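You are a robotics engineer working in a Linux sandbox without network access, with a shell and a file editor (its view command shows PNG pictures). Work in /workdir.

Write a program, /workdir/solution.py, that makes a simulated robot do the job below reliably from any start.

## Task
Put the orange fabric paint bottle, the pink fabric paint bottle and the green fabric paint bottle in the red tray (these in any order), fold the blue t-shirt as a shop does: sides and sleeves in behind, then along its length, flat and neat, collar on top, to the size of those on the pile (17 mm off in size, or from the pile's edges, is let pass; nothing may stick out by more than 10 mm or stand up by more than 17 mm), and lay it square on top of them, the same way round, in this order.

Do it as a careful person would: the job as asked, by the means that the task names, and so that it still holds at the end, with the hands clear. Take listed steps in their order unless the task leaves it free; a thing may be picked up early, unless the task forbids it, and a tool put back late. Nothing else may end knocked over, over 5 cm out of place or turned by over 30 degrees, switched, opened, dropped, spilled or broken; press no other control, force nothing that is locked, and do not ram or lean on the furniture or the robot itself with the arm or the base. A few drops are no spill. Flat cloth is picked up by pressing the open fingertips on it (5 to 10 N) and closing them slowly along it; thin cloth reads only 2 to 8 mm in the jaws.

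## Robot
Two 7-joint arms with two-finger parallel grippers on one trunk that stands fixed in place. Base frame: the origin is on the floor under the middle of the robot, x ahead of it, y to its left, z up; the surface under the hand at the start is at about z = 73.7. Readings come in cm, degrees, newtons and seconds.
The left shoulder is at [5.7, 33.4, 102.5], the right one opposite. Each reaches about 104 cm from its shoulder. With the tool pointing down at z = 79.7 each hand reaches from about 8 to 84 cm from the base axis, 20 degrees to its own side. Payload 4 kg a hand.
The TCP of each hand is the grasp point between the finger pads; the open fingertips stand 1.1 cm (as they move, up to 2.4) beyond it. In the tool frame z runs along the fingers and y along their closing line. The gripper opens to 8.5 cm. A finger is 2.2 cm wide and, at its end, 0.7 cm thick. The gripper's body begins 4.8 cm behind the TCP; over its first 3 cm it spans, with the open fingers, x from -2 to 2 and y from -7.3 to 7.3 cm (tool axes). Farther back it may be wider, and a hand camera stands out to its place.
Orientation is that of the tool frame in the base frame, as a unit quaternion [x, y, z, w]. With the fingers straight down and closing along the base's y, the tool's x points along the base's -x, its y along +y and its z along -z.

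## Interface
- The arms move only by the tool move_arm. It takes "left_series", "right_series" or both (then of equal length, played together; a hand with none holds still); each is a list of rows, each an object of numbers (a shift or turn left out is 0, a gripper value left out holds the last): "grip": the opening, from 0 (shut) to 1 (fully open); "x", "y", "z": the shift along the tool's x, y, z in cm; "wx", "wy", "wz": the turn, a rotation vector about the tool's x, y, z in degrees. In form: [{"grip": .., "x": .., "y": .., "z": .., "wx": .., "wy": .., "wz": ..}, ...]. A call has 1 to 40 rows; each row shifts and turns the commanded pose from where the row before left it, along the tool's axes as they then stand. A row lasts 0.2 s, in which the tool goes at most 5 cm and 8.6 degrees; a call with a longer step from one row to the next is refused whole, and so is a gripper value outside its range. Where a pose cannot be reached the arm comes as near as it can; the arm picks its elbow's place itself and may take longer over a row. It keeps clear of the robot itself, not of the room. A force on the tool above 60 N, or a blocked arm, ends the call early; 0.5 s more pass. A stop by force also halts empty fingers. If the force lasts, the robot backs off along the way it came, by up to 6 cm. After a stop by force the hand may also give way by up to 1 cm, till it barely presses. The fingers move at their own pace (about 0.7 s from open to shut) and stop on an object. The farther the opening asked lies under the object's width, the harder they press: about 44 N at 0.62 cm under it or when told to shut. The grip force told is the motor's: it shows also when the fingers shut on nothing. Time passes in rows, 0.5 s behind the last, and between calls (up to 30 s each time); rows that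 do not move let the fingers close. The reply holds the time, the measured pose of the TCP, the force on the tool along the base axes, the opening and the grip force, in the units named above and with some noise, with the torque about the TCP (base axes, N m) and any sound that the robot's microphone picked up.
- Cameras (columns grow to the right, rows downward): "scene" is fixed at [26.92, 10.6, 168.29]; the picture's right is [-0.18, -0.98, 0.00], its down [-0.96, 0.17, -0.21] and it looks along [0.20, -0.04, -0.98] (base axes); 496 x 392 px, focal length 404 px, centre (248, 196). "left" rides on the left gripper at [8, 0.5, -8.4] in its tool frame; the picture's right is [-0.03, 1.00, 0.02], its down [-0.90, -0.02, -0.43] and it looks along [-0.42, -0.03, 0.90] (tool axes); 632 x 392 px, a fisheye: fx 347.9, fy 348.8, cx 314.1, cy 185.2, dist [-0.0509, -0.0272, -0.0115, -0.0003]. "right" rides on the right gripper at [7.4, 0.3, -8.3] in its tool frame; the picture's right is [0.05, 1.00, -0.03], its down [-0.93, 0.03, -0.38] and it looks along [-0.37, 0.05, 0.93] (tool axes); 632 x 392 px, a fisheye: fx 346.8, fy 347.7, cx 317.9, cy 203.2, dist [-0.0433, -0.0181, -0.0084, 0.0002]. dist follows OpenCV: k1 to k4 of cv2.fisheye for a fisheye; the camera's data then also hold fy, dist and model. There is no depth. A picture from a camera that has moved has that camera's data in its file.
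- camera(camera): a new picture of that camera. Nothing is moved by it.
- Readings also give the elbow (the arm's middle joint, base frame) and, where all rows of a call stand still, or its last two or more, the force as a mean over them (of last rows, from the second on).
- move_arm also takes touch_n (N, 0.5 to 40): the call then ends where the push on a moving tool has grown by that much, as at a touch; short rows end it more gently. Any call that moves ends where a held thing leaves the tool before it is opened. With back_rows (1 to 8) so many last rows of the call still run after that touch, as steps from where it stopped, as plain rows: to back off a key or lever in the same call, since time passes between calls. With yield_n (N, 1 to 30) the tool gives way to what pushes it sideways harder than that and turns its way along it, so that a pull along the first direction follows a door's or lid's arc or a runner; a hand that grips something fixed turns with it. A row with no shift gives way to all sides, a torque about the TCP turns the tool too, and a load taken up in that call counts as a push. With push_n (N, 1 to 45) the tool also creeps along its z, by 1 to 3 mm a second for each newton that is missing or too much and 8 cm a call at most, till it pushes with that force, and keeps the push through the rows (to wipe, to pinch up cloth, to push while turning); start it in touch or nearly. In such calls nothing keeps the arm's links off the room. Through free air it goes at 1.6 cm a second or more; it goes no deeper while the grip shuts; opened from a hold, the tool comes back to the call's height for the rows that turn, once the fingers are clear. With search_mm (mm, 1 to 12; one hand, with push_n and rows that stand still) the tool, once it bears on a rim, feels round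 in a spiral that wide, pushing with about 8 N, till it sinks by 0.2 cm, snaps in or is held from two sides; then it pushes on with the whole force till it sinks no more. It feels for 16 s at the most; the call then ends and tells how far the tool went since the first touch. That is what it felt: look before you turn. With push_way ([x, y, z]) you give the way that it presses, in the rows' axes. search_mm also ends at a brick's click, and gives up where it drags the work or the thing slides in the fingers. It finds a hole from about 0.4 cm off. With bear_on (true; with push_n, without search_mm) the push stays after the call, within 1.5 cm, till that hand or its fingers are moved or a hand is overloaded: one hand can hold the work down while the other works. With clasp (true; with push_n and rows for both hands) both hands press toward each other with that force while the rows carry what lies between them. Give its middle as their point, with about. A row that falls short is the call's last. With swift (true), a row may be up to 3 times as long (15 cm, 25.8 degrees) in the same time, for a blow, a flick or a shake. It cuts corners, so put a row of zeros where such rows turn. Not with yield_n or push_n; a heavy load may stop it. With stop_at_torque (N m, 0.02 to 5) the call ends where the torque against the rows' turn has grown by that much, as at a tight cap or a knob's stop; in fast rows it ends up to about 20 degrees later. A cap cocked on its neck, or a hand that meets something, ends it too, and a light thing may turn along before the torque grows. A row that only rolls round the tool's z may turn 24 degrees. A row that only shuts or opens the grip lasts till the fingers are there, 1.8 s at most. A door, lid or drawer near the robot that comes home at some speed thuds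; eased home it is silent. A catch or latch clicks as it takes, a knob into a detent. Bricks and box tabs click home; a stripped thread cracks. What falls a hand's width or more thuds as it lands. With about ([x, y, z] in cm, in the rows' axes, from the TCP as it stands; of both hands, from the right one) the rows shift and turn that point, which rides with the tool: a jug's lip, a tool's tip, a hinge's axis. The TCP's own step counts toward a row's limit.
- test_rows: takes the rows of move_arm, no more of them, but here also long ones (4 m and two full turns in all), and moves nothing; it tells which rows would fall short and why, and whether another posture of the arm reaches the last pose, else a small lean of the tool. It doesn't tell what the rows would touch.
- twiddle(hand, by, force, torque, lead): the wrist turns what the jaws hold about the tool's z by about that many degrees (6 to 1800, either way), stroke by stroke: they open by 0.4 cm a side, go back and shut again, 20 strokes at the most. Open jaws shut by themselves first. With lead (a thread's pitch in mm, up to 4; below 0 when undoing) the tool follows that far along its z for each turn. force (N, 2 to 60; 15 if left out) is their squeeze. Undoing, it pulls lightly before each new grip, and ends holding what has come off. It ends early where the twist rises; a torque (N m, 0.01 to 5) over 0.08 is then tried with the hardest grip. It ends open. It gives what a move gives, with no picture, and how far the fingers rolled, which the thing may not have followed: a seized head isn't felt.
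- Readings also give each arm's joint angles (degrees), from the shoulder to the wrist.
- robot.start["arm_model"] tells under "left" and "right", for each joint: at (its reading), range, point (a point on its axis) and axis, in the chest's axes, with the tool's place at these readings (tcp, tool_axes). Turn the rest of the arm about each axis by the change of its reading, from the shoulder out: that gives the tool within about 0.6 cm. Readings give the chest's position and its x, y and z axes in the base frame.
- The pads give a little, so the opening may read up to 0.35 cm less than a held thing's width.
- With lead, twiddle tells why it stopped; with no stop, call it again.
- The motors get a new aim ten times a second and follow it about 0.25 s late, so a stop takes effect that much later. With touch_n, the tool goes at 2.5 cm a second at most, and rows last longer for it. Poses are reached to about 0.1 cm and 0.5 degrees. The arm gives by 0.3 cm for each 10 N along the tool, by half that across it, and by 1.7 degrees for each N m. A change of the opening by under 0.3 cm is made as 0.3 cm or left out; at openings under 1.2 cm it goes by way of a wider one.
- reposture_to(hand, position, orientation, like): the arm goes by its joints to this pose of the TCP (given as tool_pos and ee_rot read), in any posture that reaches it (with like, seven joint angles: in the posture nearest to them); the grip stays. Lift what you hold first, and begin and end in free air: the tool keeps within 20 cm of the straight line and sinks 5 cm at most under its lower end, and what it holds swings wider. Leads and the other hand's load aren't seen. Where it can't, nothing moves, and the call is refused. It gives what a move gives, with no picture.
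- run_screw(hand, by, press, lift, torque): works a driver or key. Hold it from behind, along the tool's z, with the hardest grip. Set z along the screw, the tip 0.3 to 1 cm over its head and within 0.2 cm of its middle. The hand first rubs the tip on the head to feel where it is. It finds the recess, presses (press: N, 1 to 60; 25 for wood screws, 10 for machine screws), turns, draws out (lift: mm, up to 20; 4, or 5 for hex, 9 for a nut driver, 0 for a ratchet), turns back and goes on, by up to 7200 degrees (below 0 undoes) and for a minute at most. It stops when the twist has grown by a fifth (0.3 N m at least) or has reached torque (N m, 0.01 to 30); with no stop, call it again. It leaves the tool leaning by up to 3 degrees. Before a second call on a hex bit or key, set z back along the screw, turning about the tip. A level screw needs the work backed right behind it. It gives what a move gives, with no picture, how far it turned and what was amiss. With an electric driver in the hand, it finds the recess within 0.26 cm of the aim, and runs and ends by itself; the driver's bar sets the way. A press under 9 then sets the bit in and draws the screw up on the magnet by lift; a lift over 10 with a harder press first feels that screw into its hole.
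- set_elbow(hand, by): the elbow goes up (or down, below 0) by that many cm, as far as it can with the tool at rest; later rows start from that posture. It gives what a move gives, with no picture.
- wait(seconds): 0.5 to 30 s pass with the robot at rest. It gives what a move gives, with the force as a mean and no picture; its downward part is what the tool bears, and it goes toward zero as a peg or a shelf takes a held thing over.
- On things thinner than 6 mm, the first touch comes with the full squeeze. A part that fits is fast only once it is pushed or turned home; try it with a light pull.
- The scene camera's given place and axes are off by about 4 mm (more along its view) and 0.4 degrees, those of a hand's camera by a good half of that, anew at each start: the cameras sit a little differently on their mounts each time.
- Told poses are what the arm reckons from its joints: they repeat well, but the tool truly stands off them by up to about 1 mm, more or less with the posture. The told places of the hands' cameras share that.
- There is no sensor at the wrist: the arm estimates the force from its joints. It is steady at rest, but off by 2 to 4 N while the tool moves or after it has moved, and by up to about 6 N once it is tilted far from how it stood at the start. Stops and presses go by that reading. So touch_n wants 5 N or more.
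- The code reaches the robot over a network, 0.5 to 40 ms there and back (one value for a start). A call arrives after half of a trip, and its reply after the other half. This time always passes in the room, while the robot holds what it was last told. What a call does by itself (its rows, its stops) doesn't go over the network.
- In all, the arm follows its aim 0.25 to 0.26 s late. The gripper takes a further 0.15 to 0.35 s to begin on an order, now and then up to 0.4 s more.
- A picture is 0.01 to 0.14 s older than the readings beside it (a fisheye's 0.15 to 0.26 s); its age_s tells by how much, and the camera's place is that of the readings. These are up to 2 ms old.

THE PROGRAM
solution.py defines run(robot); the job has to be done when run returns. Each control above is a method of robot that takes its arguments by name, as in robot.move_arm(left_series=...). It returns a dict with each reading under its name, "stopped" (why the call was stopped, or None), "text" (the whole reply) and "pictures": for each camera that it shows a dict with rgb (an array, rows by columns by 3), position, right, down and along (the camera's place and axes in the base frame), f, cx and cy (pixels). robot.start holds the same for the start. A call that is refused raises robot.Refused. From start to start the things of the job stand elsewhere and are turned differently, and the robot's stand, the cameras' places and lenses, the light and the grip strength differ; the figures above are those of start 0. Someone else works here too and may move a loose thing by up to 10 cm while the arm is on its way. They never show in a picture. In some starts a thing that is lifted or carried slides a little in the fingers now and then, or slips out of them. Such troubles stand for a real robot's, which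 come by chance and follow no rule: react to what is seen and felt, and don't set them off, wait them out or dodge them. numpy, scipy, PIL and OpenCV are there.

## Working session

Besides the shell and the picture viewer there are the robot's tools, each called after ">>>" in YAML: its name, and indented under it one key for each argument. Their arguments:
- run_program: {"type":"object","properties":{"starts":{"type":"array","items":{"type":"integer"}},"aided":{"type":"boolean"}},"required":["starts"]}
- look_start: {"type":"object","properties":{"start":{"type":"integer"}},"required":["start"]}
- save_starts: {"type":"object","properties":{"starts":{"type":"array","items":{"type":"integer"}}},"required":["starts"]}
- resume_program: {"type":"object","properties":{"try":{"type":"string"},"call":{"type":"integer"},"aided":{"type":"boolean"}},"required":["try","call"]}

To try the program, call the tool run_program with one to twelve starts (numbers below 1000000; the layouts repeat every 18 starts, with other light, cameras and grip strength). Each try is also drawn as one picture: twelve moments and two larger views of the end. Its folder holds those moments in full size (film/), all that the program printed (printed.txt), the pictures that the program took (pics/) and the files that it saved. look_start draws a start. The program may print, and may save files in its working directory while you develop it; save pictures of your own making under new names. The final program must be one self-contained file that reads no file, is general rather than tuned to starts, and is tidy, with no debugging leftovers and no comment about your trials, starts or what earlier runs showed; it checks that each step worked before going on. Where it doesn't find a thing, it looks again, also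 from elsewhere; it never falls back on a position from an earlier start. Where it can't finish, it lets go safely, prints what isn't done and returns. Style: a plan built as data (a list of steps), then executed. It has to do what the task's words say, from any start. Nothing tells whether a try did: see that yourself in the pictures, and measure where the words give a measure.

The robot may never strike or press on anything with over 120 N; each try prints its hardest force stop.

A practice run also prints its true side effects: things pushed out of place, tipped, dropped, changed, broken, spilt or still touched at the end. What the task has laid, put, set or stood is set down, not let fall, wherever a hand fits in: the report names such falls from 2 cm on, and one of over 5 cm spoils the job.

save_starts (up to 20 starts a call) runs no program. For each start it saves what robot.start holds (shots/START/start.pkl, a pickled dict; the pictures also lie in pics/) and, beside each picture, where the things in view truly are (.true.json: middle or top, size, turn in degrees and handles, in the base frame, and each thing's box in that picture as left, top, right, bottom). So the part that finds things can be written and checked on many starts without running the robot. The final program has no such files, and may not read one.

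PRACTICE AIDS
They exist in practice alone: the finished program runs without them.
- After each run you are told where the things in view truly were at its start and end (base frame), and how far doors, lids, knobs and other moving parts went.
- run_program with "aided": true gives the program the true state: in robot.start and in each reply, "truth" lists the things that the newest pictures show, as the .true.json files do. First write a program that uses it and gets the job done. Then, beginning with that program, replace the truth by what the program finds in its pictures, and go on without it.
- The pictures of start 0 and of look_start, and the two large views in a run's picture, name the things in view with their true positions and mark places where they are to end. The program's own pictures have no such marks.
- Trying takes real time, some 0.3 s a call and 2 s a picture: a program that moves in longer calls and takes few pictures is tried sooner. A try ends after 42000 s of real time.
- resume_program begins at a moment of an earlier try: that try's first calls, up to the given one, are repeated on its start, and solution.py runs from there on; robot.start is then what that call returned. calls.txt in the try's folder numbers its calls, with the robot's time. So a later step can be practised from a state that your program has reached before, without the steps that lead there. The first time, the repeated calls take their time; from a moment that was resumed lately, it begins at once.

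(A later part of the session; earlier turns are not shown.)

```bash
cd /workdir && ls && wc -l solution.py && sed -n 1,400p solution.py
```

```text
__pycache__
p
p_020
p_022
pics
runs
shots
solution.py
src
start0
v
1155 solution.py
"""Put three paint bottles in the tray, fold the t-shirt and lay it on the pile.

Lengths are in cm, angles in degrees. A hand's pose is an array of six numbers: the place of
the shut fingertips, the yaw, and how far the fingers lean toward the base's x and y.
The steps of the job are listed in PLAN, at the end of the file.
"""
import re

import cv2
import numpy as np
from scipy import ndimage
from scipy.optimize import least_squares
from scipy.spatial.transform import Rotation

HANDS = ("left", "right")
SHOULDER = {"left": np.array([6, 33.5, 102.5]), "right": np.array([6, -33.5, 102.5])}
POSTURE = {"left": [40, 30, 40, 80, -15, 78], "right": [-10, 30, -35, 80, 18, 78]}
DOWN = Rotation.from_quat([0, 1, 0, 0])
TIP = 2.4  # from the TCP to the shut fingertips
WRIST = 33.4  # from the wrist to the shut fingertips
WIDE = 8.5  # the full opening
PAINTS = ("orange", "pink", "green")
BOTTLE_RADIUS = 1.7
BOTTLE_SHOULDER, BOTTLE_CAP = 4.3, 6.3  # the heights at which these parts of a bottle begin
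PILE_HEIGHT = 4.0
FOLD_BULGE = 0.6  # how far a shirt's rounded fold reaches beyond the edge of its top
LET_PASS = 1.7  # how far the shirt's edges may be from the pile's

# Typical hues, as (red - green, blue - yellow) shares of the brightness.
HUES = {"table": (0.085, -0.155), "white": (0.015, -0.025), "blue": (-0.1, 0.15),
        "green": (-0.28, -0.13), "pink": (0.29, -0.03), "orange": (0.32, -0.38),
        "red": (0.53, -0.25)}

# The cut of a t-shirt, as (up from the hem, out from the middle); its scale is measured.
CUT = {"hem": (0, 16.7), "armpit": (26.2, 16.7), "cuff foot": (24.8, 20.5),
       "cuff top": (34.0, 26.2), "shoulder": (39.6, 17.1), "collar foot": (43.9, 6.4),
       "collar": (44.6, 5.5), "neck": (43.5, 2.0)}
FLOWERS = [(-6.2, 5.45), (-6.2, -5.45)]  # where the print has them, from its sun

# Pats on the laid shirt, as (up from its fold, to its left, slide toward the fold, opening).
PATS = [(1.3, 2.6, 1.7, WIDE), (1.3, -2.6, 1.7, WIDE), (12, 0, 0, 1.5), (16, 0, 0, 1.5),
        (19.5, 0, 0, 1.5), (17, 0, 0, WIDE), (12, 0, 0, WIDE)]


class Trouble(Exception):
    """A step cannot be finished."""


# ---------------------------------------------------------------- geometry

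def unit(vector):
    return np.asarray(vector, float) / (np.linalg.norm(vector) + 1e-9)


def heading(way):
    return np.degrees(np.arctan2(way[1], way[0]))


def toward(angle):
    return np.array([np.cos(np.radians(angle)), np.sin(np.radians(angle))])


def across(way):
    return np.array([-way[1], way[0]])


def shares(count):
    """So many equal steps from 0 to 1, without the 0."""
    return np.arange(1, count + 1) / count


class Frame:
    """Axes on the table: u ahead, v to its left."""

    def __init__(self, origin=(0, 0), yaw=0.0):
        self.origin, self.yaw = np.array(origin, float), yaw
        self.u, self.v = toward(yaw), toward(yaw + 90)

    def way(self, u, v):
        return np.multiply.outer(u, self.u) + np.multiply.outer(v, self.v)

    def point(self, u, v):
        return self.origin + self.way(u, v)

    def local(self, points):
        return (np.asarray(points)[..., :2] - self.origin) @ np.array([self.u, self.v]).T

    def mirror(self, point):
        """The point's mirror image in the u axis."""
        u, v = self.local(point)
        return self.point(u, -v)


def pose_of(place, z, yaw, lean=(0, 0)):
    return np.array([place[0], place[1], z, yaw, lean[0], lean[1]], float)


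def turn_of(pose):
    lean = Rotation.from_rotvec([pose[5], -pose[4], 0], degrees=True)
    return lean * Rotation.from_euler("z", pose[3], degrees=True) * DOWN


def tcp_of(pose):
    return pose[:3] - turn_of(pose).apply([0, 0, TIP])


def moved(pose, shift=(0, 0), up=0.0):
    return pose + np.array([shift[0], shift[1], up, 0, 0, 0])


def drawn_back(opening):
    """How much shorter the fingers are at this opening than when shut."""
    return 5.67 - np.sqrt(5.7 ** 2 - (opening / 2 - 0.6) ** 2)


def corner_drop(pose, opening):
    """How far the lowest corner of leaning fingertips lies under their middle."""
    axes = turn_of(pose).as_matrix()
    return 1.1 * abs(axes[2, 0]) + (opening / 2 + 0.7) * abs(axes[2, 1])


def stretch(hand, pose):
    """The distance from the shoulder to the wrist."""
    return np.linalg.norm(pose[:3] - turn_of(pose).apply([0, 0, WRIST]) - SHOULDER[hand])


def reachable(hand, pose, way=None, spare=1.5):
    """The pose, leaned (along way, if given) as little as the arm needs to get there."""
    pose = np.array(pose, float)
    out = unit((pose[:3] - SHOULDER[hand])[:2])
    way = out if way is None else way * np.sign(way @ out)
    sign = 1 if stretch(hand, pose) > 50 else -1
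    for _ in range(120):
        if 26 + spare < stretch(hand, pose) < 72 - spare:
            break
        pose[4:] += 0.5 * sign * way
    return pose


def easy_yaw(hand, place):
    """The yaw that puts the last joint in the middle of its range."""
    return (-150 if hand == "right" else -165) + heading(place[:2] - SHOULDER[hand][:2])


def closing_yaw(way, near):
    """The yaw, nearest to near, at which the fingers close along way."""
    return near + (heading(way) - near) % 180 - 90


# ---------------------------------------------------------------- pictures

class View:
    """A hand camera's picture, with the hand's own fingers masked out."""

    def __init__(self, picture, pose, opening, offset):
        self.lens = picture
        self.rgb = cv2.GaussianBlur(np.asarray(picture["rgb"], np.float32), (0, 0), 0.7)
        self.place = np.array(picture["position"]) + turn_of(pose).apply(offset)
        self.axes = np.array([picture["right"], picture["down"], picture["along"]])
        self.washed_out = np.mean(self.rgb.max(axis=2) > 250) > 0.4
        self.clear = (self.rgb.sum(axis=2) > 30).astype(np.uint8)
        half = opening / 2
        for wide, inner, outer, back, front in ((1.3, half - 0.3, half + 1.1, -5, 0.1),
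                                                (1.9, half - 0.8, half + 3.2, -9, -4.2)):
            for side in (1, -1):
                box = np.array([(x, side * y, z - drawn_back(opening)) for x in (-wide, wide)
                                for y in (inner, outer) for z in np.linspace(back, front, 4)])
                pixels = np.stack(self.project(pose[:3] + turn_of(pose).apply(box)), axis=1)
                cv2.fillConvexPoly(self.clear, cv2.convexHull(pixels.astype(np.int32)), 0)

    def project(self, points):
        """The columns and rows at which points of the room appear."""
        x, y, z = np.moveaxis((points - self.place) @ self.axes.T, -1, 0)
        radius = np.hypot(x, y) + 1e-9
        angle = np.arctan2(radius, z)
        bent = np.polyval([*self.lens["dist"][::-1], 1], np.minimum(angle, 1.1) ** 2)
        scale = angle * bent / radius
        return ((self.lens["cx"] + self.lens["f"] * x * scale).astype(np.float32),
                (self.lens["cy"] + self.lens["fy"] * y * scale).astype(np.float32))


class Map:
    """Views redrawn as one from straight above, true to scale for things at height z."""

    def __init__(self, views, frame, us, vs, z, cell=0.1):
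        self.frame, self.cell = frame, cell
        self.u, self.v = np.meshgrid(np.arange(*us, cell), np.arange(*vs, cell), indexing="ij")
        self.places = frame.point(self.u, self.v)
        self.rgb = np.zeros((*self.u.shape, 3), np.float32)
        nearest = np.full(self.u.shape, np.inf)
        for view in views:
            pixels = view.project(np.dstack([self.places, np.full(self.u.shape, z)]))
            distance = np.linalg.norm(self.places - view.place[:2], axis=2)
            better = (cv2.remap(view.clear, *pixels, cv2.INTER_NEAREST) > 0) & (distance < nearest)
            self.rgb[better] = cv2.remap(view.rgb, *pixels, cv2.INTER_LINEAR)[better]
            nearest[better] = distance[better]
        self.seen = nearest < np.inf
        red, green, blue = np.moveaxis(self.rgb, 2, 0) / (self.rgb.sum(axis=2) + 8)
        self.hue = np.dstack([red - green, blue - (red + green) / 2])
        self.kind = self.nearest(HUES)
        grounds = {"table": self.coloured("table", 0) | self.coloured("white", 0),
                   "red": self.coloured("red", 0)}
        measured = {name: np.median(self.hue[mask], axis=0) for name, mask in grounds.items()
                    if self.area(mask) > 40}
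        self.kind = self.nearest({**HUES, **measured})

    def nearest(self, hues):
        return np.argmin([((self.hue - np.float32(hue)) ** 2).sum(axis=2)
                          for hue in hues.values()], axis=0)

    def area(self, mask):
        return mask.sum() * self.cell ** 2

    def within(self, radius, place):
        return np.linalg.norm(self.places - place, axis=2) < radius

    def disc(self, width):
        size = int(width / self.cell) // 2 * 2 + 1
        return cv2.getStructuringElement(cv2.MORPH_ELLIPSE, (size, size))

    def cleaned(self, mask, width):
        """The mask without what is thinner than width."""
        return cv2.morphologyEx(mask.astype(np.uint8), cv2.MORPH_OPEN, self.disc(width)) > 0

    def grown(self, mask, by):
        return cv2.dilate(mask.astype(np.uint8), self.disc(2 * by)) > 0

    def share(self, mask, width):
        """How much of the disc round each cell the mask fills."""
        disc = self.disc(width)
        return cv2.filter2D(mask.astype(np.float32), -1, disc / disc.sum())

    def coloured(self, colour, width=0.5):
        return self.cleaned((self.kind == list(HUES).index(colour)) & self.seen, width)

    def patches(self, mask, least):
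        """The mask's connected parts of at least that area, the largest first."""
        labels, _ = ndimage.label(mask)
        areas = np.bincount(labels.ravel())[1:] * self.cell ** 2
        return [labels == k + 1 for k in np.argsort(-areas) if areas[k] >= least]

    def largest(self, colour, least):
        """The largest patch of a colour with its holes filled, or None."""
        found = self.patches(self.coloured(colour), least)
        return ndimage.binary_fill_holes(found[0]) if found else None

    def rim(self, mask):
        """The mask's border, where that is not just the border of what can be seen."""
        return mask & ~ndimage.binary_erosion(mask, border_value=1) & ~self.grown(~self.seen, 0.6)


# ---------------------------------------------------------------- finding things

def outside_cut(points):
    """How far points, in a shirt's own axes, lie outside its outline (inside: below 0)."""
    outline = np.float32(list(CUT.values()) + [(u, -v) for u, v in reversed(CUT.values())])
    return -np.array([cv2.pointPolygonTest(outline, (float(u), float(v)), True)
                      for u, v in points])


def find_shirt(views, table, scale=None):
    """The shirt's frame (at the middle of its hem) and its scale, or None."""
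    top = Map(views, Frame(), (14, 100), (-75, 40), table + 0.2, 0.2)
    cloth = top.largest("blue", 700)
    if cloth is None:
        return None
    rim = top.places[top.rim(cloth)][::3]
    middle = top.places[cloth].mean(axis=0)

    def placed(guess):
        yaw = 2 * (guess[2] - 100)
        return Frame(middle + guess[:2] - 100 - 22 * toward(yaw), yaw), scale or guess[3] / 100

    def misfit(guess, soft):
        frame, size = placed(guess)
        off = outside_cut(frame.local(rim) / size) + 0.2
        return np.append(soft * np.tanh(off / soft) + 0.3 * np.maximum(off, 0),
                         0.6 * soft * (guess[3] - 100))

    rough = min((least_squares(misfit, [100, 100 + shift, 100 + turn, 100], args=(1.5,),
                               diff_step=1e-4, max_nfev=15)
                 for shift, turn in ((0, 0), (0, 15), (0, -15), (4, 0), (-4, 0))),
                key=lambda fit: fit.cost)
    fine = least_squares(misfit, rough.x, args=(0.5,), diff_step=1e-4, max_nfev=25)
    return placed(fine.x) if np.mean(abs(fine.fun) < 0.4) > 0.3 else None


def find_flap(views, table, shirt, scale):
    """The worst turned-over part (where its tip belongs, the way out, its depth), or None."""
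    top = Map(views, shirt, (-4, 52), (-30, 30), table + 0.4, 0.25)
    cloth = top.largest("blue", 500)
    if cloth is None:
        return None
    off = outside_cut(np.stack([top.u, top.v], axis=2).reshape(-1, 2) / scale).reshape(top.u.shape)
    bare = (off < 0) & ~cloth
    worst = None
    for gap in top.patches(top.cleaned(bare & top.seen, 1.2), 3):
        gap = top.grown(gap, 1.5) & bare
        crease = top.places[top.rim(cloth) & top.grown(gap, 0.6)]
        if len(crease) < 12:
            continue
        middle = crease.mean(axis=0)
        out = np.linalg.svd(crease - middle, full_matrices=False)[2][1]
        out *= np.sign((top.places[gap].mean(axis=0) - middle) @ out)
        depth = (top.places[gap] - middle) @ out
        tip = top.places[gap][depth > 0.7 * depth.max()].mean(axis=0)
        tip += (depth.max() - (tip - middle) @ out) * out
        if worst is None or depth.max() > worst[2]:
            worst = tip, out, depth.max()
    return worst


def find_cloth(views, frame, z):
    """The places that the blue cloth covers round about a shirt's frame, or None."""
    top = Map(views, frame, (-22, 56), (-32, 32), z, 0.125)
    cloth = top.largest("blue", 150)
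    return None if cloth is None else top.places[cloth]


def cuff_of(cloth, shirt, side):
    """The top corner of a sleeve and the way in which the sleeve points."""
    u, v = (shirt.local(cloth) * (1, side)).T
    corner = np.argmax(v + 0.1 * u)
    outs = v[corner] - np.arange(1, 5.1, 0.5)
    slope = np.polyfit(outs, [u[abs(v - out) < 0.2].max() for out in outs], 1)[0]
    return cloth[corner], unit(shirt.way(np.clip(slope, -2.2, -0.3), side))


def strip_of(cloth, frame):
    """The folded shirt: its frame (at the middle of its near end), its length and width."""
    for _ in range(2):
        u, v = frame.local(cloth).T
        cuts = np.linspace(u.min() + 3, u.max() - 4, 20)
        edges = np.array([np.percentile(v[abs(u - cut) < 0.3], [0, 100]) for cut in cuts])
        slope, shift = np.polyfit(cuts, edges.mean(axis=1), 1)
        spine = u[abs(v - shift - slope * u) < 1.2]
        frame = Frame(frame.point(spine.min(), shift + slope * spine.min()),
                      frame.yaw + np.degrees(np.arctan(slope)))
    return frame, np.ptp(spine), np.percentile(np.ptp(edges, axis=1), 80)


def box_round(points, rank):
    """The smallest box round the points: its frame (u along the side ranked higher) and sizes."""
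    corners = cv2.boxPoints(cv2.minAreaRect(np.float32(points)))
    sides = sorted(np.diff(corners[:3], axis=0), key=rank, reverse=True)
    yaw = (heading(sides[0]) + 90) % 180 - 90
    return Frame(corners.mean(axis=0), yaw), np.linalg.norm(sides, axis=1)


def find_tray(views, table):
    """The tray's frame (u is the side nearest to the base's x) and its two sizes, or None."""
    top = Map(views, Frame(), (16, 90), (-35, 65), table + 1.6, 0.2)
    parts = top.patches(top.coloured("red", 0.8), 4)
    if not parts:
        return None
    around = top.grown(parts[0], 7)
    red = np.any([part for part in parts if (part & around).any() and np.linalg.norm(
        np.median(top.hue[part], axis=0) - np.median(top.hue[parts[0]], axis=0)) < 0.07], axis=0)
    tray, size = box_round(top.places[red], lambda side: abs(unit(side)[0]))
    return (tray, size) if 9.5 < size.min() and size.max() < 20 else None


def find_bottles(views, table, colour, near=(52, 12), within=32):
    """Where a white cap stands on shoulders of this colour, the likeliest place first."""
    votes, seen = [], []
    for view in views:
        body, cap = (Map([view], Frame(near), (-within, within), (-within, within), table + z, 0.2)
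                     for z in (BOTTLE_SHOULDER, BOTTLE_CAP))
        paint = body.coloured(colour, 0)
        lone = np.maximum(body.share(paint, 3.6) - body.share(paint, 8), 0)
        white = np.linalg.norm(cap.hue - HUES["white"], axis=2) < 0.1
        votes.append(ndimage.gaussian_filter(lone * np.minimum(cap.share(white, 2) / 0.3, 1), 1.5))
        seen.append(body.share(body.seen, 3.6))
    score = (np.sum(np.sqrt(np.abs(votes)), axis=0) / np.maximum(np.sum(seen, axis=0), 1)) ** 2
    places = []
    while score.max() > 0.07 and len(places) < 3:
        peak = body.places.reshape(-1, 2)[score.argmax()]
        core = body.within(2, peak)
        weights = np.maximum(score[core] - 0.7 * score.max(), 0)
        places.append(np.average(body.places[core], axis=0, weights=weights))
        score[body.within(4, peak)] = 0
    return places


def find_fallen(views, table, colour, near=(52, 12), within=36):
    """The frame of a bottle on its side (at its body's middle, u toward its cap), or None."""
    tops = [Map([view], Frame(near), (-within, within), (-within, within), table + 2, 0.2)
            for view in views]
    paint = (np.all([top.coloured(colour, 0.6) | ~top.seen for top in tops], axis=0)
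             & np.any([top.seen for top in tops], axis=0))
    white = np.any([top.coloured("white") for top in tops], axis=0)
    top = tops[0]
    for part in top.patches(top.grown(paint, 2), 45):
        body, (length, width) = box_round(top.places[part & paint], np.linalg.norm)
        ends = [body.point(end * (length / 2 + 0.8), 0) for end in (1, -1)]
        caps = [top.area(white & top.within(1, end)) for end in ends]
        if 5.2 < length < 8 and 2.4 < width < 0.65 * length and max(caps) > 0.8:
            return Frame(body.origin, body.yaw + 180 * np.argmax(caps))
    return None
```

```bash
cd /workdir && sed -n 400,800p solution.py
```

```text
def find_print(views, z, near=(52, -50), within=40):
    """The frame of the pile's print: at its sun, u pointing from its flowers to the collar."""
    top = Map(views, Frame(near), (-within, within), (-within, within), z, 0.2)
    warmth = ndimage.gaussian_filter(top.hue[..., 0], 1.5)
    spots = top.cleaned((cv2.morphologyEx(warmth, cv2.MORPH_TOPHAT, top.disc(7)) > 0.11)
                        & top.seen, 1.2)
    blobs = [(top.places[spot].mean(axis=0), top.area(spot), np.median(top.hue[spot], axis=0))
             for spot in top.patches(spots, 2)]
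    suns = [place for place, area, hue in blobs if 10 < area < 40 and hue[1] < -0.45 * hue[0]]
    flowers = [place for place, area, hue in blobs if area < 13 and hue[1] > -0.9 * hue[0]]
    for sun in suns:
        for left in flowers:
            for right in flowers:
                frame = Frame(sun, heading(left - right) - 90)
                if np.abs(frame.local([left, right]) - FLOWERS).max() < 1.4:
                    return frame
    return None


def find_pile(views, z, near):
    """The pile's frame (at the middle of its folded end), its length to the neck and width."""
    sun = find_print(views, z, near, 24)
    if sun is None:
        return None
    edges = []
    for turn, first, band in ((0, 8, (-1.5, 1.5)), (90, 6, (-8, 0)), (180, 8, (-3, 3)),
                              (270, 6, (0, 8))):
        top = Map(views, Frame(sun.origin, sun.yaw + turn), (first, first + 6), band, z - 0.5)
        profile = np.median(top.hue, axis=1)
        change = np.linalg.norm(profile - profile[:6].mean(axis=0), axis=1)
        edge = np.argmax(change > 0.5 * np.median(change[-15:]))
        if edge < 5 or top.seen[edge].mean() < 0.6:
            return None
        edges.append(top.u[edge, 0])
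    neck, left, fold, right = edges
    return Frame(sun.point(-fold, (left - right) / 2), sun.yaw), neck + fold, left + right


# ---------------------------------------------------------------- moving

class Arms:
    """Moves the hands through poses in the room and keeps track of where they are aimed."""

    def __init__(self, robot):
        self.robot, self.told = robot, robot.start
        self.aim = {hand: np.zeros(6) for hand in HANDS}
        self.aim = {hand: self.measured(hand) for hand in HANDS}
        self.camera_offset = {hand: np.zeros(3) for hand in HANDS}
        self.holding = False

    def measured(self, hand):
        turn = Rotation.from_quat(self.told[hand + "_ee_rot"])
        along = turn.apply([0, 0, 1])
        lean = unit(along[:2]) * heading([-along[2], np.linalg.norm(along[:2])])
        upright = Rotation.from_rotvec([lean[1], -lean[0], 0], degrees=True).inv() * turn
        yaw, last = heading(-upright.apply([1, 0, 0])), self.aim[hand][3]
        tip = np.array(self.told[hand + "_tool_pos"]) + TIP * along
        return pose_of(tip, tip[2], last + (yaw - last + 180) % 360 - 180, lean)

    def opening(self, hand):
        return self.told[hand + "_opening"]

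    def view(self, hand):
        picture = self.robot.camera(camera=hand)["pictures"][hand]
        return View(picture, self.measured(hand), self.opening(hand), self.camera_offset[hand])

    def rows(self, hand, steps):
        """The steps of one hand as rows for move_arm."""
        rows, last = [], self.aim[hand]
        for poses, grip in steps:
            back = turn_of(last).inv()
            change = [*back.apply(tcp_of(poses[hand]) - tcp_of(last)),
                      *(back * turn_of(poses[hand])).as_rotvec(degrees=True)]
            rows.append(dict(zip(("x", "y", "z", "wx", "wy", "wz"), map(float, change))))
            if grip is not None:
                rows[-1]["grip"] = float(np.clip(grip / WIDE, 0, 1))
            last = poses[hand]
        return rows

    def divided(self, steps, pace):
        """The steps, cut into ones short enough for a row and kept within reach."""
        short, last = [], self.aim
        for poses, grip in steps:
            for count in range(1, 200):
                part = [{hand: reachable(hand, last[hand] + (pose - last[hand]) * share, spare=0)
                         for hand, pose in poses.items()} for share in shares(count)]
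                if all(np.linalg.norm(tcp_of(b[hand]) - tcp_of(a[hand])) < pace + 0.01
                       and (turn_of(a[hand]).inv() * turn_of(b[hand])).magnitude() < 0.14
                       for a, b in zip([last] + part, part) for hand in poses):
                    break
            short += [(between, grip) for between in part]
            last = part[-1]
        return short

    def play(self, paths, grip=None, pace=4.5, **options):
        """Take each hand through its list of poses; False if a touch or a slip ended that."""
        count = len(next(iter(paths.values())))
        grips = grip if isinstance(grip, list) else [grip] * count
        steps = [({hand: paths[hand][k] for hand in paths}, grips[k]) for k in range(count)]
        shortfalls = 0
        while steps:
            steps = self.divided(steps, pace)
            series = {hand + "_series": self.rows(hand, steps[:40]) for hand in paths}
            self.told = self.robot.move_arm(**series, **options)
            broken = re.search(r"(stopped in|as far as the arm can:) row (\d+)", self.told["text"])
            done = max(1, int(broken[2])) if broken else 40
            for hand in paths:
                self.follow(hand, steps[:done][-1][0][hand], broken or self.told["stopped"],
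                            options.get("push_n"))
            slipped = "left the tool" in self.told["text"]
            if slipped and self.holding:
                return False
            if self.told["stopped"] and not slipped:
                if "touch_n" in options:
                    return False
                raise Trouble(self.told["stopped"])
            shortfalls += bool(broken)
            if shortfalls > 5:
                raise Trouble("the arm cannot reach far enough")
            steps = steps[done:]
        return True

    def follow(self, hand, wanted, cut_short, push):
        """Note where the hand is aimed after a call."""
        self.aim[hand] = wanted
        now = self.measured(hand)
        if push and not cut_short:
            along = turn_of(wanted).apply([0, 0, 1])
            crept = along * ((now - wanted)[:3] @ along + 0.03 * push)
            self.aim[hand] = moved(wanted, crept, crept[2])
        elif cut_short or (np.linalg.norm((now - wanted)[:3]) > 0.3
                           and np.linalg.norm(self.told[hand + "_force"]) < 7):
            self.aim[hand] = now

    def go(self, hand, *poses, **options):
        return self.play({hand: poses}, **options)

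    def rise(self, hands, z, **options):
        """Lift the hands straight up to a height, if any is below it."""
        if min(self.aim[hand][2] for hand in hands) > z - 0.5:
            return True
        return self.play({hand: [moved(self.aim[hand], up=max(0, z - self.aim[hand][2]))]
                          for hand in hands}, **options)

    def settle(self, hand, pose):
        """Go to a pose in free air, with the arm in its usual posture."""
        pose = reachable(hand, pose)
        roll = float(pose[3] - easy_yaw(hand, pose)) * (1 if hand == "right" else -1)
        try:
            self.told = self.robot.reposture_to(
                hand=hand, position=tcp_of(pose).tolist(),
                orientation=turn_of(pose).as_quat().tolist(), like=POSTURE[hand] + [roll])
            self.follow(hand, pose, self.told["stopped"], None)
        except self.robot.Refused:
            self.go(hand, pose)


# ---------------------------------------------------------------- keeping clear of bottles

def distance_to_path(point, path):
    return min(np.linalg.norm(a + np.clip((point - a) @ unit(b - a), 0, np.linalg.norm(b - a))
                              * unit(b - a) - point) for a, b in zip(path, path[1:]))


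def room_round(path, others, enough):
    """How far the nearest of the other bottles is from a path, up to what is enough."""
    return min([enough] + [distance_to_path(other, path) for other in others])


def way_round(start, end, others):
    """The shortest path with one bend that keeps clear of the other bottles, or None."""
    gaps = [min(6, np.linalg.norm(other - start) - 0.1, np.linalg.norm(other - end) - 0.1)
            for other in others]
    paths = [[start, (start + end) / 2 + (x, y), end]
             for x in range(-16, 17, 2) for y in range(-16, 17, 2)]
    for path in sorted(paths, key=lambda path: np.linalg.norm(np.diff(path, axis=0), axis=1).sum()):
        if all(distance_to_path(other, path) > gap for other, gap in zip(others, gaps)):
            return path
    return None


def roomiest_yaw(place, others, near):
    """The yaw, not far from near, at which the fingers keep farthest from other bottles."""
    def room(yaw):
        jaws = [place + 4 * toward(yaw + 90), place - 4 * toward(yaw + 90)]
        return room_round(jaws, others, 6)
    return max(near + np.arange(-90, 91, 5), key=lambda yaw: room(yaw) - abs(yaw - near) / 150)


# ---------------------------------------------------------------- the job

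class Job:
    """What is known about the table, and the steps of the plan."""

    def __init__(self, robot):
        self.arms = Arms(robot)
        self.table = 74.0  # a rough height, until it has been felt
        self.shirt = self.scale = self.tray = self.tray_size = None
        self.pile = self.pile_length = self.pile_width = None
        self.bottle_hand = "left"

    # ---- looking

    def scan(self, hand, place, height, apart=0, yaw=-90):
        """Pictures looking down on a place: one, or two from either side of it."""
        arms, way = self.arms, -toward(yaw)
        poses = [pose_of(place + (side - 1) * way, self.table + height, yaw, 15 * way)
                 for side in sorted({-apart, apart})]
        arms.rise([hand], self.table + 15)
        arms.settle(hand, poses[0])
        views = []
        for pose in poses:
            arms.go(hand, *[reachable(hand, pose)] * 2, grip=WIDE)
            views.append(arms.view(hand))
        return views

    def search(self, what, find, hand, place, height, apart=0, yaw=-90):
        """Look at a place, and if need be round about it; gives the pictures and the find."""
        for shift, up in (((0, 0), 0), ((5, -4), 6), ((0, 15), 6), ((0, -15), 6), ((-10, 4), 6)):
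            views = self.scan(hand, np.add(place, shift), height + up, apart, yaw)
            found = find(views)
            if found is not None:
                return views, found
        raise Trouble(f"cannot see {what}")

    def park(self, hand):
        self.arms.rise([hand], self.table + 15)
        self.arms.settle(hand, pose_of((42, 45 if hand == "left" else -45), self.table + 27, -90))

    def see_shirt(self, scale=None):
        """Find the shirt by as much of its outline as lies flat; gives the pictures."""
        middle = (52, -18) if self.shirt is None else self.shirt.point(20, 0)
        views, (self.shirt, self.scale) = self.search(
            "the blue shirt", lambda views: find_shirt(views, self.table, scale),
            "right", middle, 33, 15)
        return views

    def see_cloth(self, frame, middle, level, height=30, apart=8):
        """The places that the shirt covers, which lies at about that level over the table."""
        z = self.table + level
        return self.search("the blue shirt", lambda views: find_cloth(views, frame, z),
                           "right", frame.point(*middle), height, apart)[1]

    def see_pile(self):
        z = self.table + PILE_HEIGHT
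        if self.pile is None:
            middle = self.search("the pile", lambda views: find_print(views, z),
                                 "right", (50, -60), 36, 10)[1].origin
        else:
            middle = self.pile.point(self.pile_length / 2, 0)
        self.pile, self.pile_length, self.pile_width = self.search(
            "the pile", lambda views: find_pile(views, z, middle), "right", middle, 28, 4)[1]

    def see_laid(self):
        """The frame of the shirt on the pile, and how far its corners are from the pile's."""
        cloth = self.see_cloth(self.pile, (self.pile_length / 2, 0), PILE_HEIGHT + 1.5, 28, 7)
        laid, length, width = strip_of(cloth, self.pile)
        ends, sides = np.array([0, 0, 1, 1]), np.array([0.5, -0.5, 0.5, -0.5])
        corners = self.pile.local(laid.point(length * ends, width * sides))
        wanted = [np.where(ends, self.pile_length, -FOLD_BULGE), self.pile_width * sides]
        return laid, np.abs(corners.T - wanted).max()

    def feel_table(self):
        """Find the table's height by a light touch on the middle of the shirt."""
        arms = self.arms
        self.park("left")
        self.see_shirt()
        above = reachable("right", pose_of(self.shirt.point(28, 0), self.table + 3.5, -90))
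        arms.go("right", moved(above, up=8), above, grip=0)
        arms.go("right", moved(above, up=-7), pace=0.4, touch_n=8)
        arms.go("right", *[arms.aim["right"]] * 15, push_n=8)
        if arms.told["right_force"][2] < 3:
            raise Trouble("the table is not felt")
        touched = arms.measured("right")
        self.table = touched[2] - corner_drop(touched, 0) - 0.15
        self.park("right")

    def calibrate(self):
        """Correct the right camera's place by seeing the pile's print from opposite sides."""
        middle, z = self.pile.point(self.pile_length / 2, 0), self.table + PILE_HEIGHT
        suns, axes = [], []
        for yaw in (-90, -270):
            suns.append(self.search("the pile", lambda views: find_print(views, z, middle, 24),
                                    "right", middle, 28, yaw=yaw)[1].origin)
            axes.append(turn_of(self.arms.aim["right"]).as_matrix()[:2, :2])
        offset = np.linalg.solve(axes[0] - axes[1], suns[1] - suns[0])
        if np.linalg.norm(offset) < 1.2:
            self.arms.camera_offset["right"][:2] += offset

    # ---- the bottles

    def see_tray(self, wide):
        """Find the tray; gives pictures of it and of its near or wide surroundings."""
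        if self.tray is None and self.arms.view("left").washed_out:
            self.bottle_hand = "right"
        middle = self.shirt.point(17, 28) if self.tray is None else self.tray.origin
        views, (self.tray, self.tray_size) = self.search(
            "the red tray", lambda views: find_tray(views, self.table), self.bottle_hand,
            *((middle - (10, -5), 40, 15) if wide else (middle - (5, 0), 34, 9)))
        return views

    def see_fallen(self, views, colour):
        """The frame of the bottle, if it seems to lie on its side and does so from nearby too."""
        fallen = find_fallen(views, self.table, colour)
        if fallen is None:
            return None
        views = self.scan(self.bottle_hand, fallen.origin, 20, 3)
        return find_fallen(views, self.table, colour, fallen.origin, 12)

    def in_tray(self, place):
        return np.all(abs(self.tray.local(place)) < self.tray_size / 2 - 1)

    def free_slot(self, others):
        """A place in the tray, rather away from the shirt, that is clear of the other bottles."""
        u, v = self.tray_size / 2 - 3.3
        slots = self.tray.point([u, -u, -0.2 * u, -u, u], [v, v, -v, -v, -v])
        return max(slots, key=lambda slot: room_round([slot, slot], others, 5))

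    def stow(self, *colours):
        """See to it that the bottles of these colours stand in the tray."""
        wide = False
        for _ in range(10):
            views = self.see_tray(wide)
            found = {colour: find_bottles(views, self.table, colour) for colour in PAINTS}
            for colour in colours:
                others = [places[0] for name, places in found.items() if places and name != colour]
                fallen = self.see_fallen(views, colour)
                if fallen:
                    self.stand_up(fallen, others)
                    break
                if not (found[colour] and self.in_tray(found[colour][0])):
                    wide = not self.fetch(colour, found[colour], others) and not wide
                    break
            else:
                return
        raise Trouble(f"the {colour} bottle does not stand in the tray")

    def fetch(self, colour, places, others):
        """Move the bottle into the tray; False if it stands at none of these places."""
        for place in places:
            grasp = self.hover(colour, place, others)
            if grasp is not None:
                if self.take_bottle(grasp):
                    slot = self.free_slot(others)
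                    near = (grasp[3] + easy_yaw(self.bottle_hand, slot)) / 2
                    self.carry_bottle(slot, roomiest_yaw(slot, others, near), others)
                self.leave_bottle()
                return True
        return False

    def hover(self, colour, place, others):
        """Bring the open hand over a bottle until it is seen right below; gives the grasp."""
        arms, hand = self.arms, self.bottle_hand
        for _ in range(4):
            yaw = roomiest_yaw(place, others, easy_yaw(hand, place) + 60)
            above = reachable(hand, pose_of(place, self.table + 13, yaw))
            arms.go(hand, above, above, above, grip=WIDE)
            seen = find_bottles([arms.view(hand)], self.table, colour, place, 14)
            if not seen:
                return None
            if np.linalg.norm(seen[0] - place) < 2:
                return reachable(hand, pose_of(seen[0], self.table + 3.7, yaw))
            place = seen[0]
        return None

    def take_bottle(self, grasp, opening=5.8):
        """Close the fingers on a bottle's body, no harder than it takes."""
        arms, hand = self.arms, self.bottle_hand
        above = moved(grasp, up=self.table + 12 - grasp[2])
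        arms.go(hand, above, moved(above, up=-0.5), grip=opening)
        if not arms.go(hand, grasp, touch_n=10) and arms.aim[hand][2] > grasp[2] + 1:
            return False
        for gap in np.arange(4.3, 2.3, -0.32):
            arms.go(hand, arms.aim[hand], grip=gap)
            if arms.told[hand + "_grasp_force"] > 15:
                arms.holding = True
                break
        return arms.holding

    def carry_bottle(self, goal, yaw, others):
        """Carry the held bottle low and set it down; bring it back if something is in its way."""
        arms, hand = self.arms, self.bottle_hand
        grasp = arms.aim[hand]
        path = way_round(grasp[:2], goal, others)
        lift = 3.6 if path else 12
        path = path or [grasp[:2], goal]
        poses = [pose_of(place, grasp[2] + lift, turn, Frame(yaw=turn - grasp[3]).way(*grasp[4:]))
                 for place, turn in zip(path, [grasp[3]] * (len(path) - 1) + [yaw])]
        for way in (poses, poses[::-1]):
            floors = 0.4 * (int(self.in_tray(way[-1])) - int(self.in_tray(grasp)))
            if not arms.go(hand, *way, pace=2):
                return
            arms.go(hand, moved(way[-1], up=floors - lift - 0.25), pace=0.3, touch_n=10)
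            if arms.aim[hand][2] < grasp[2] + 1.4 or arms.told[hand + "_grasp_force"] < 5:
                return

    def leave_bottle(self):
        arms, hand = self.arms, self.bottle_hand
        arms.holding = False
```

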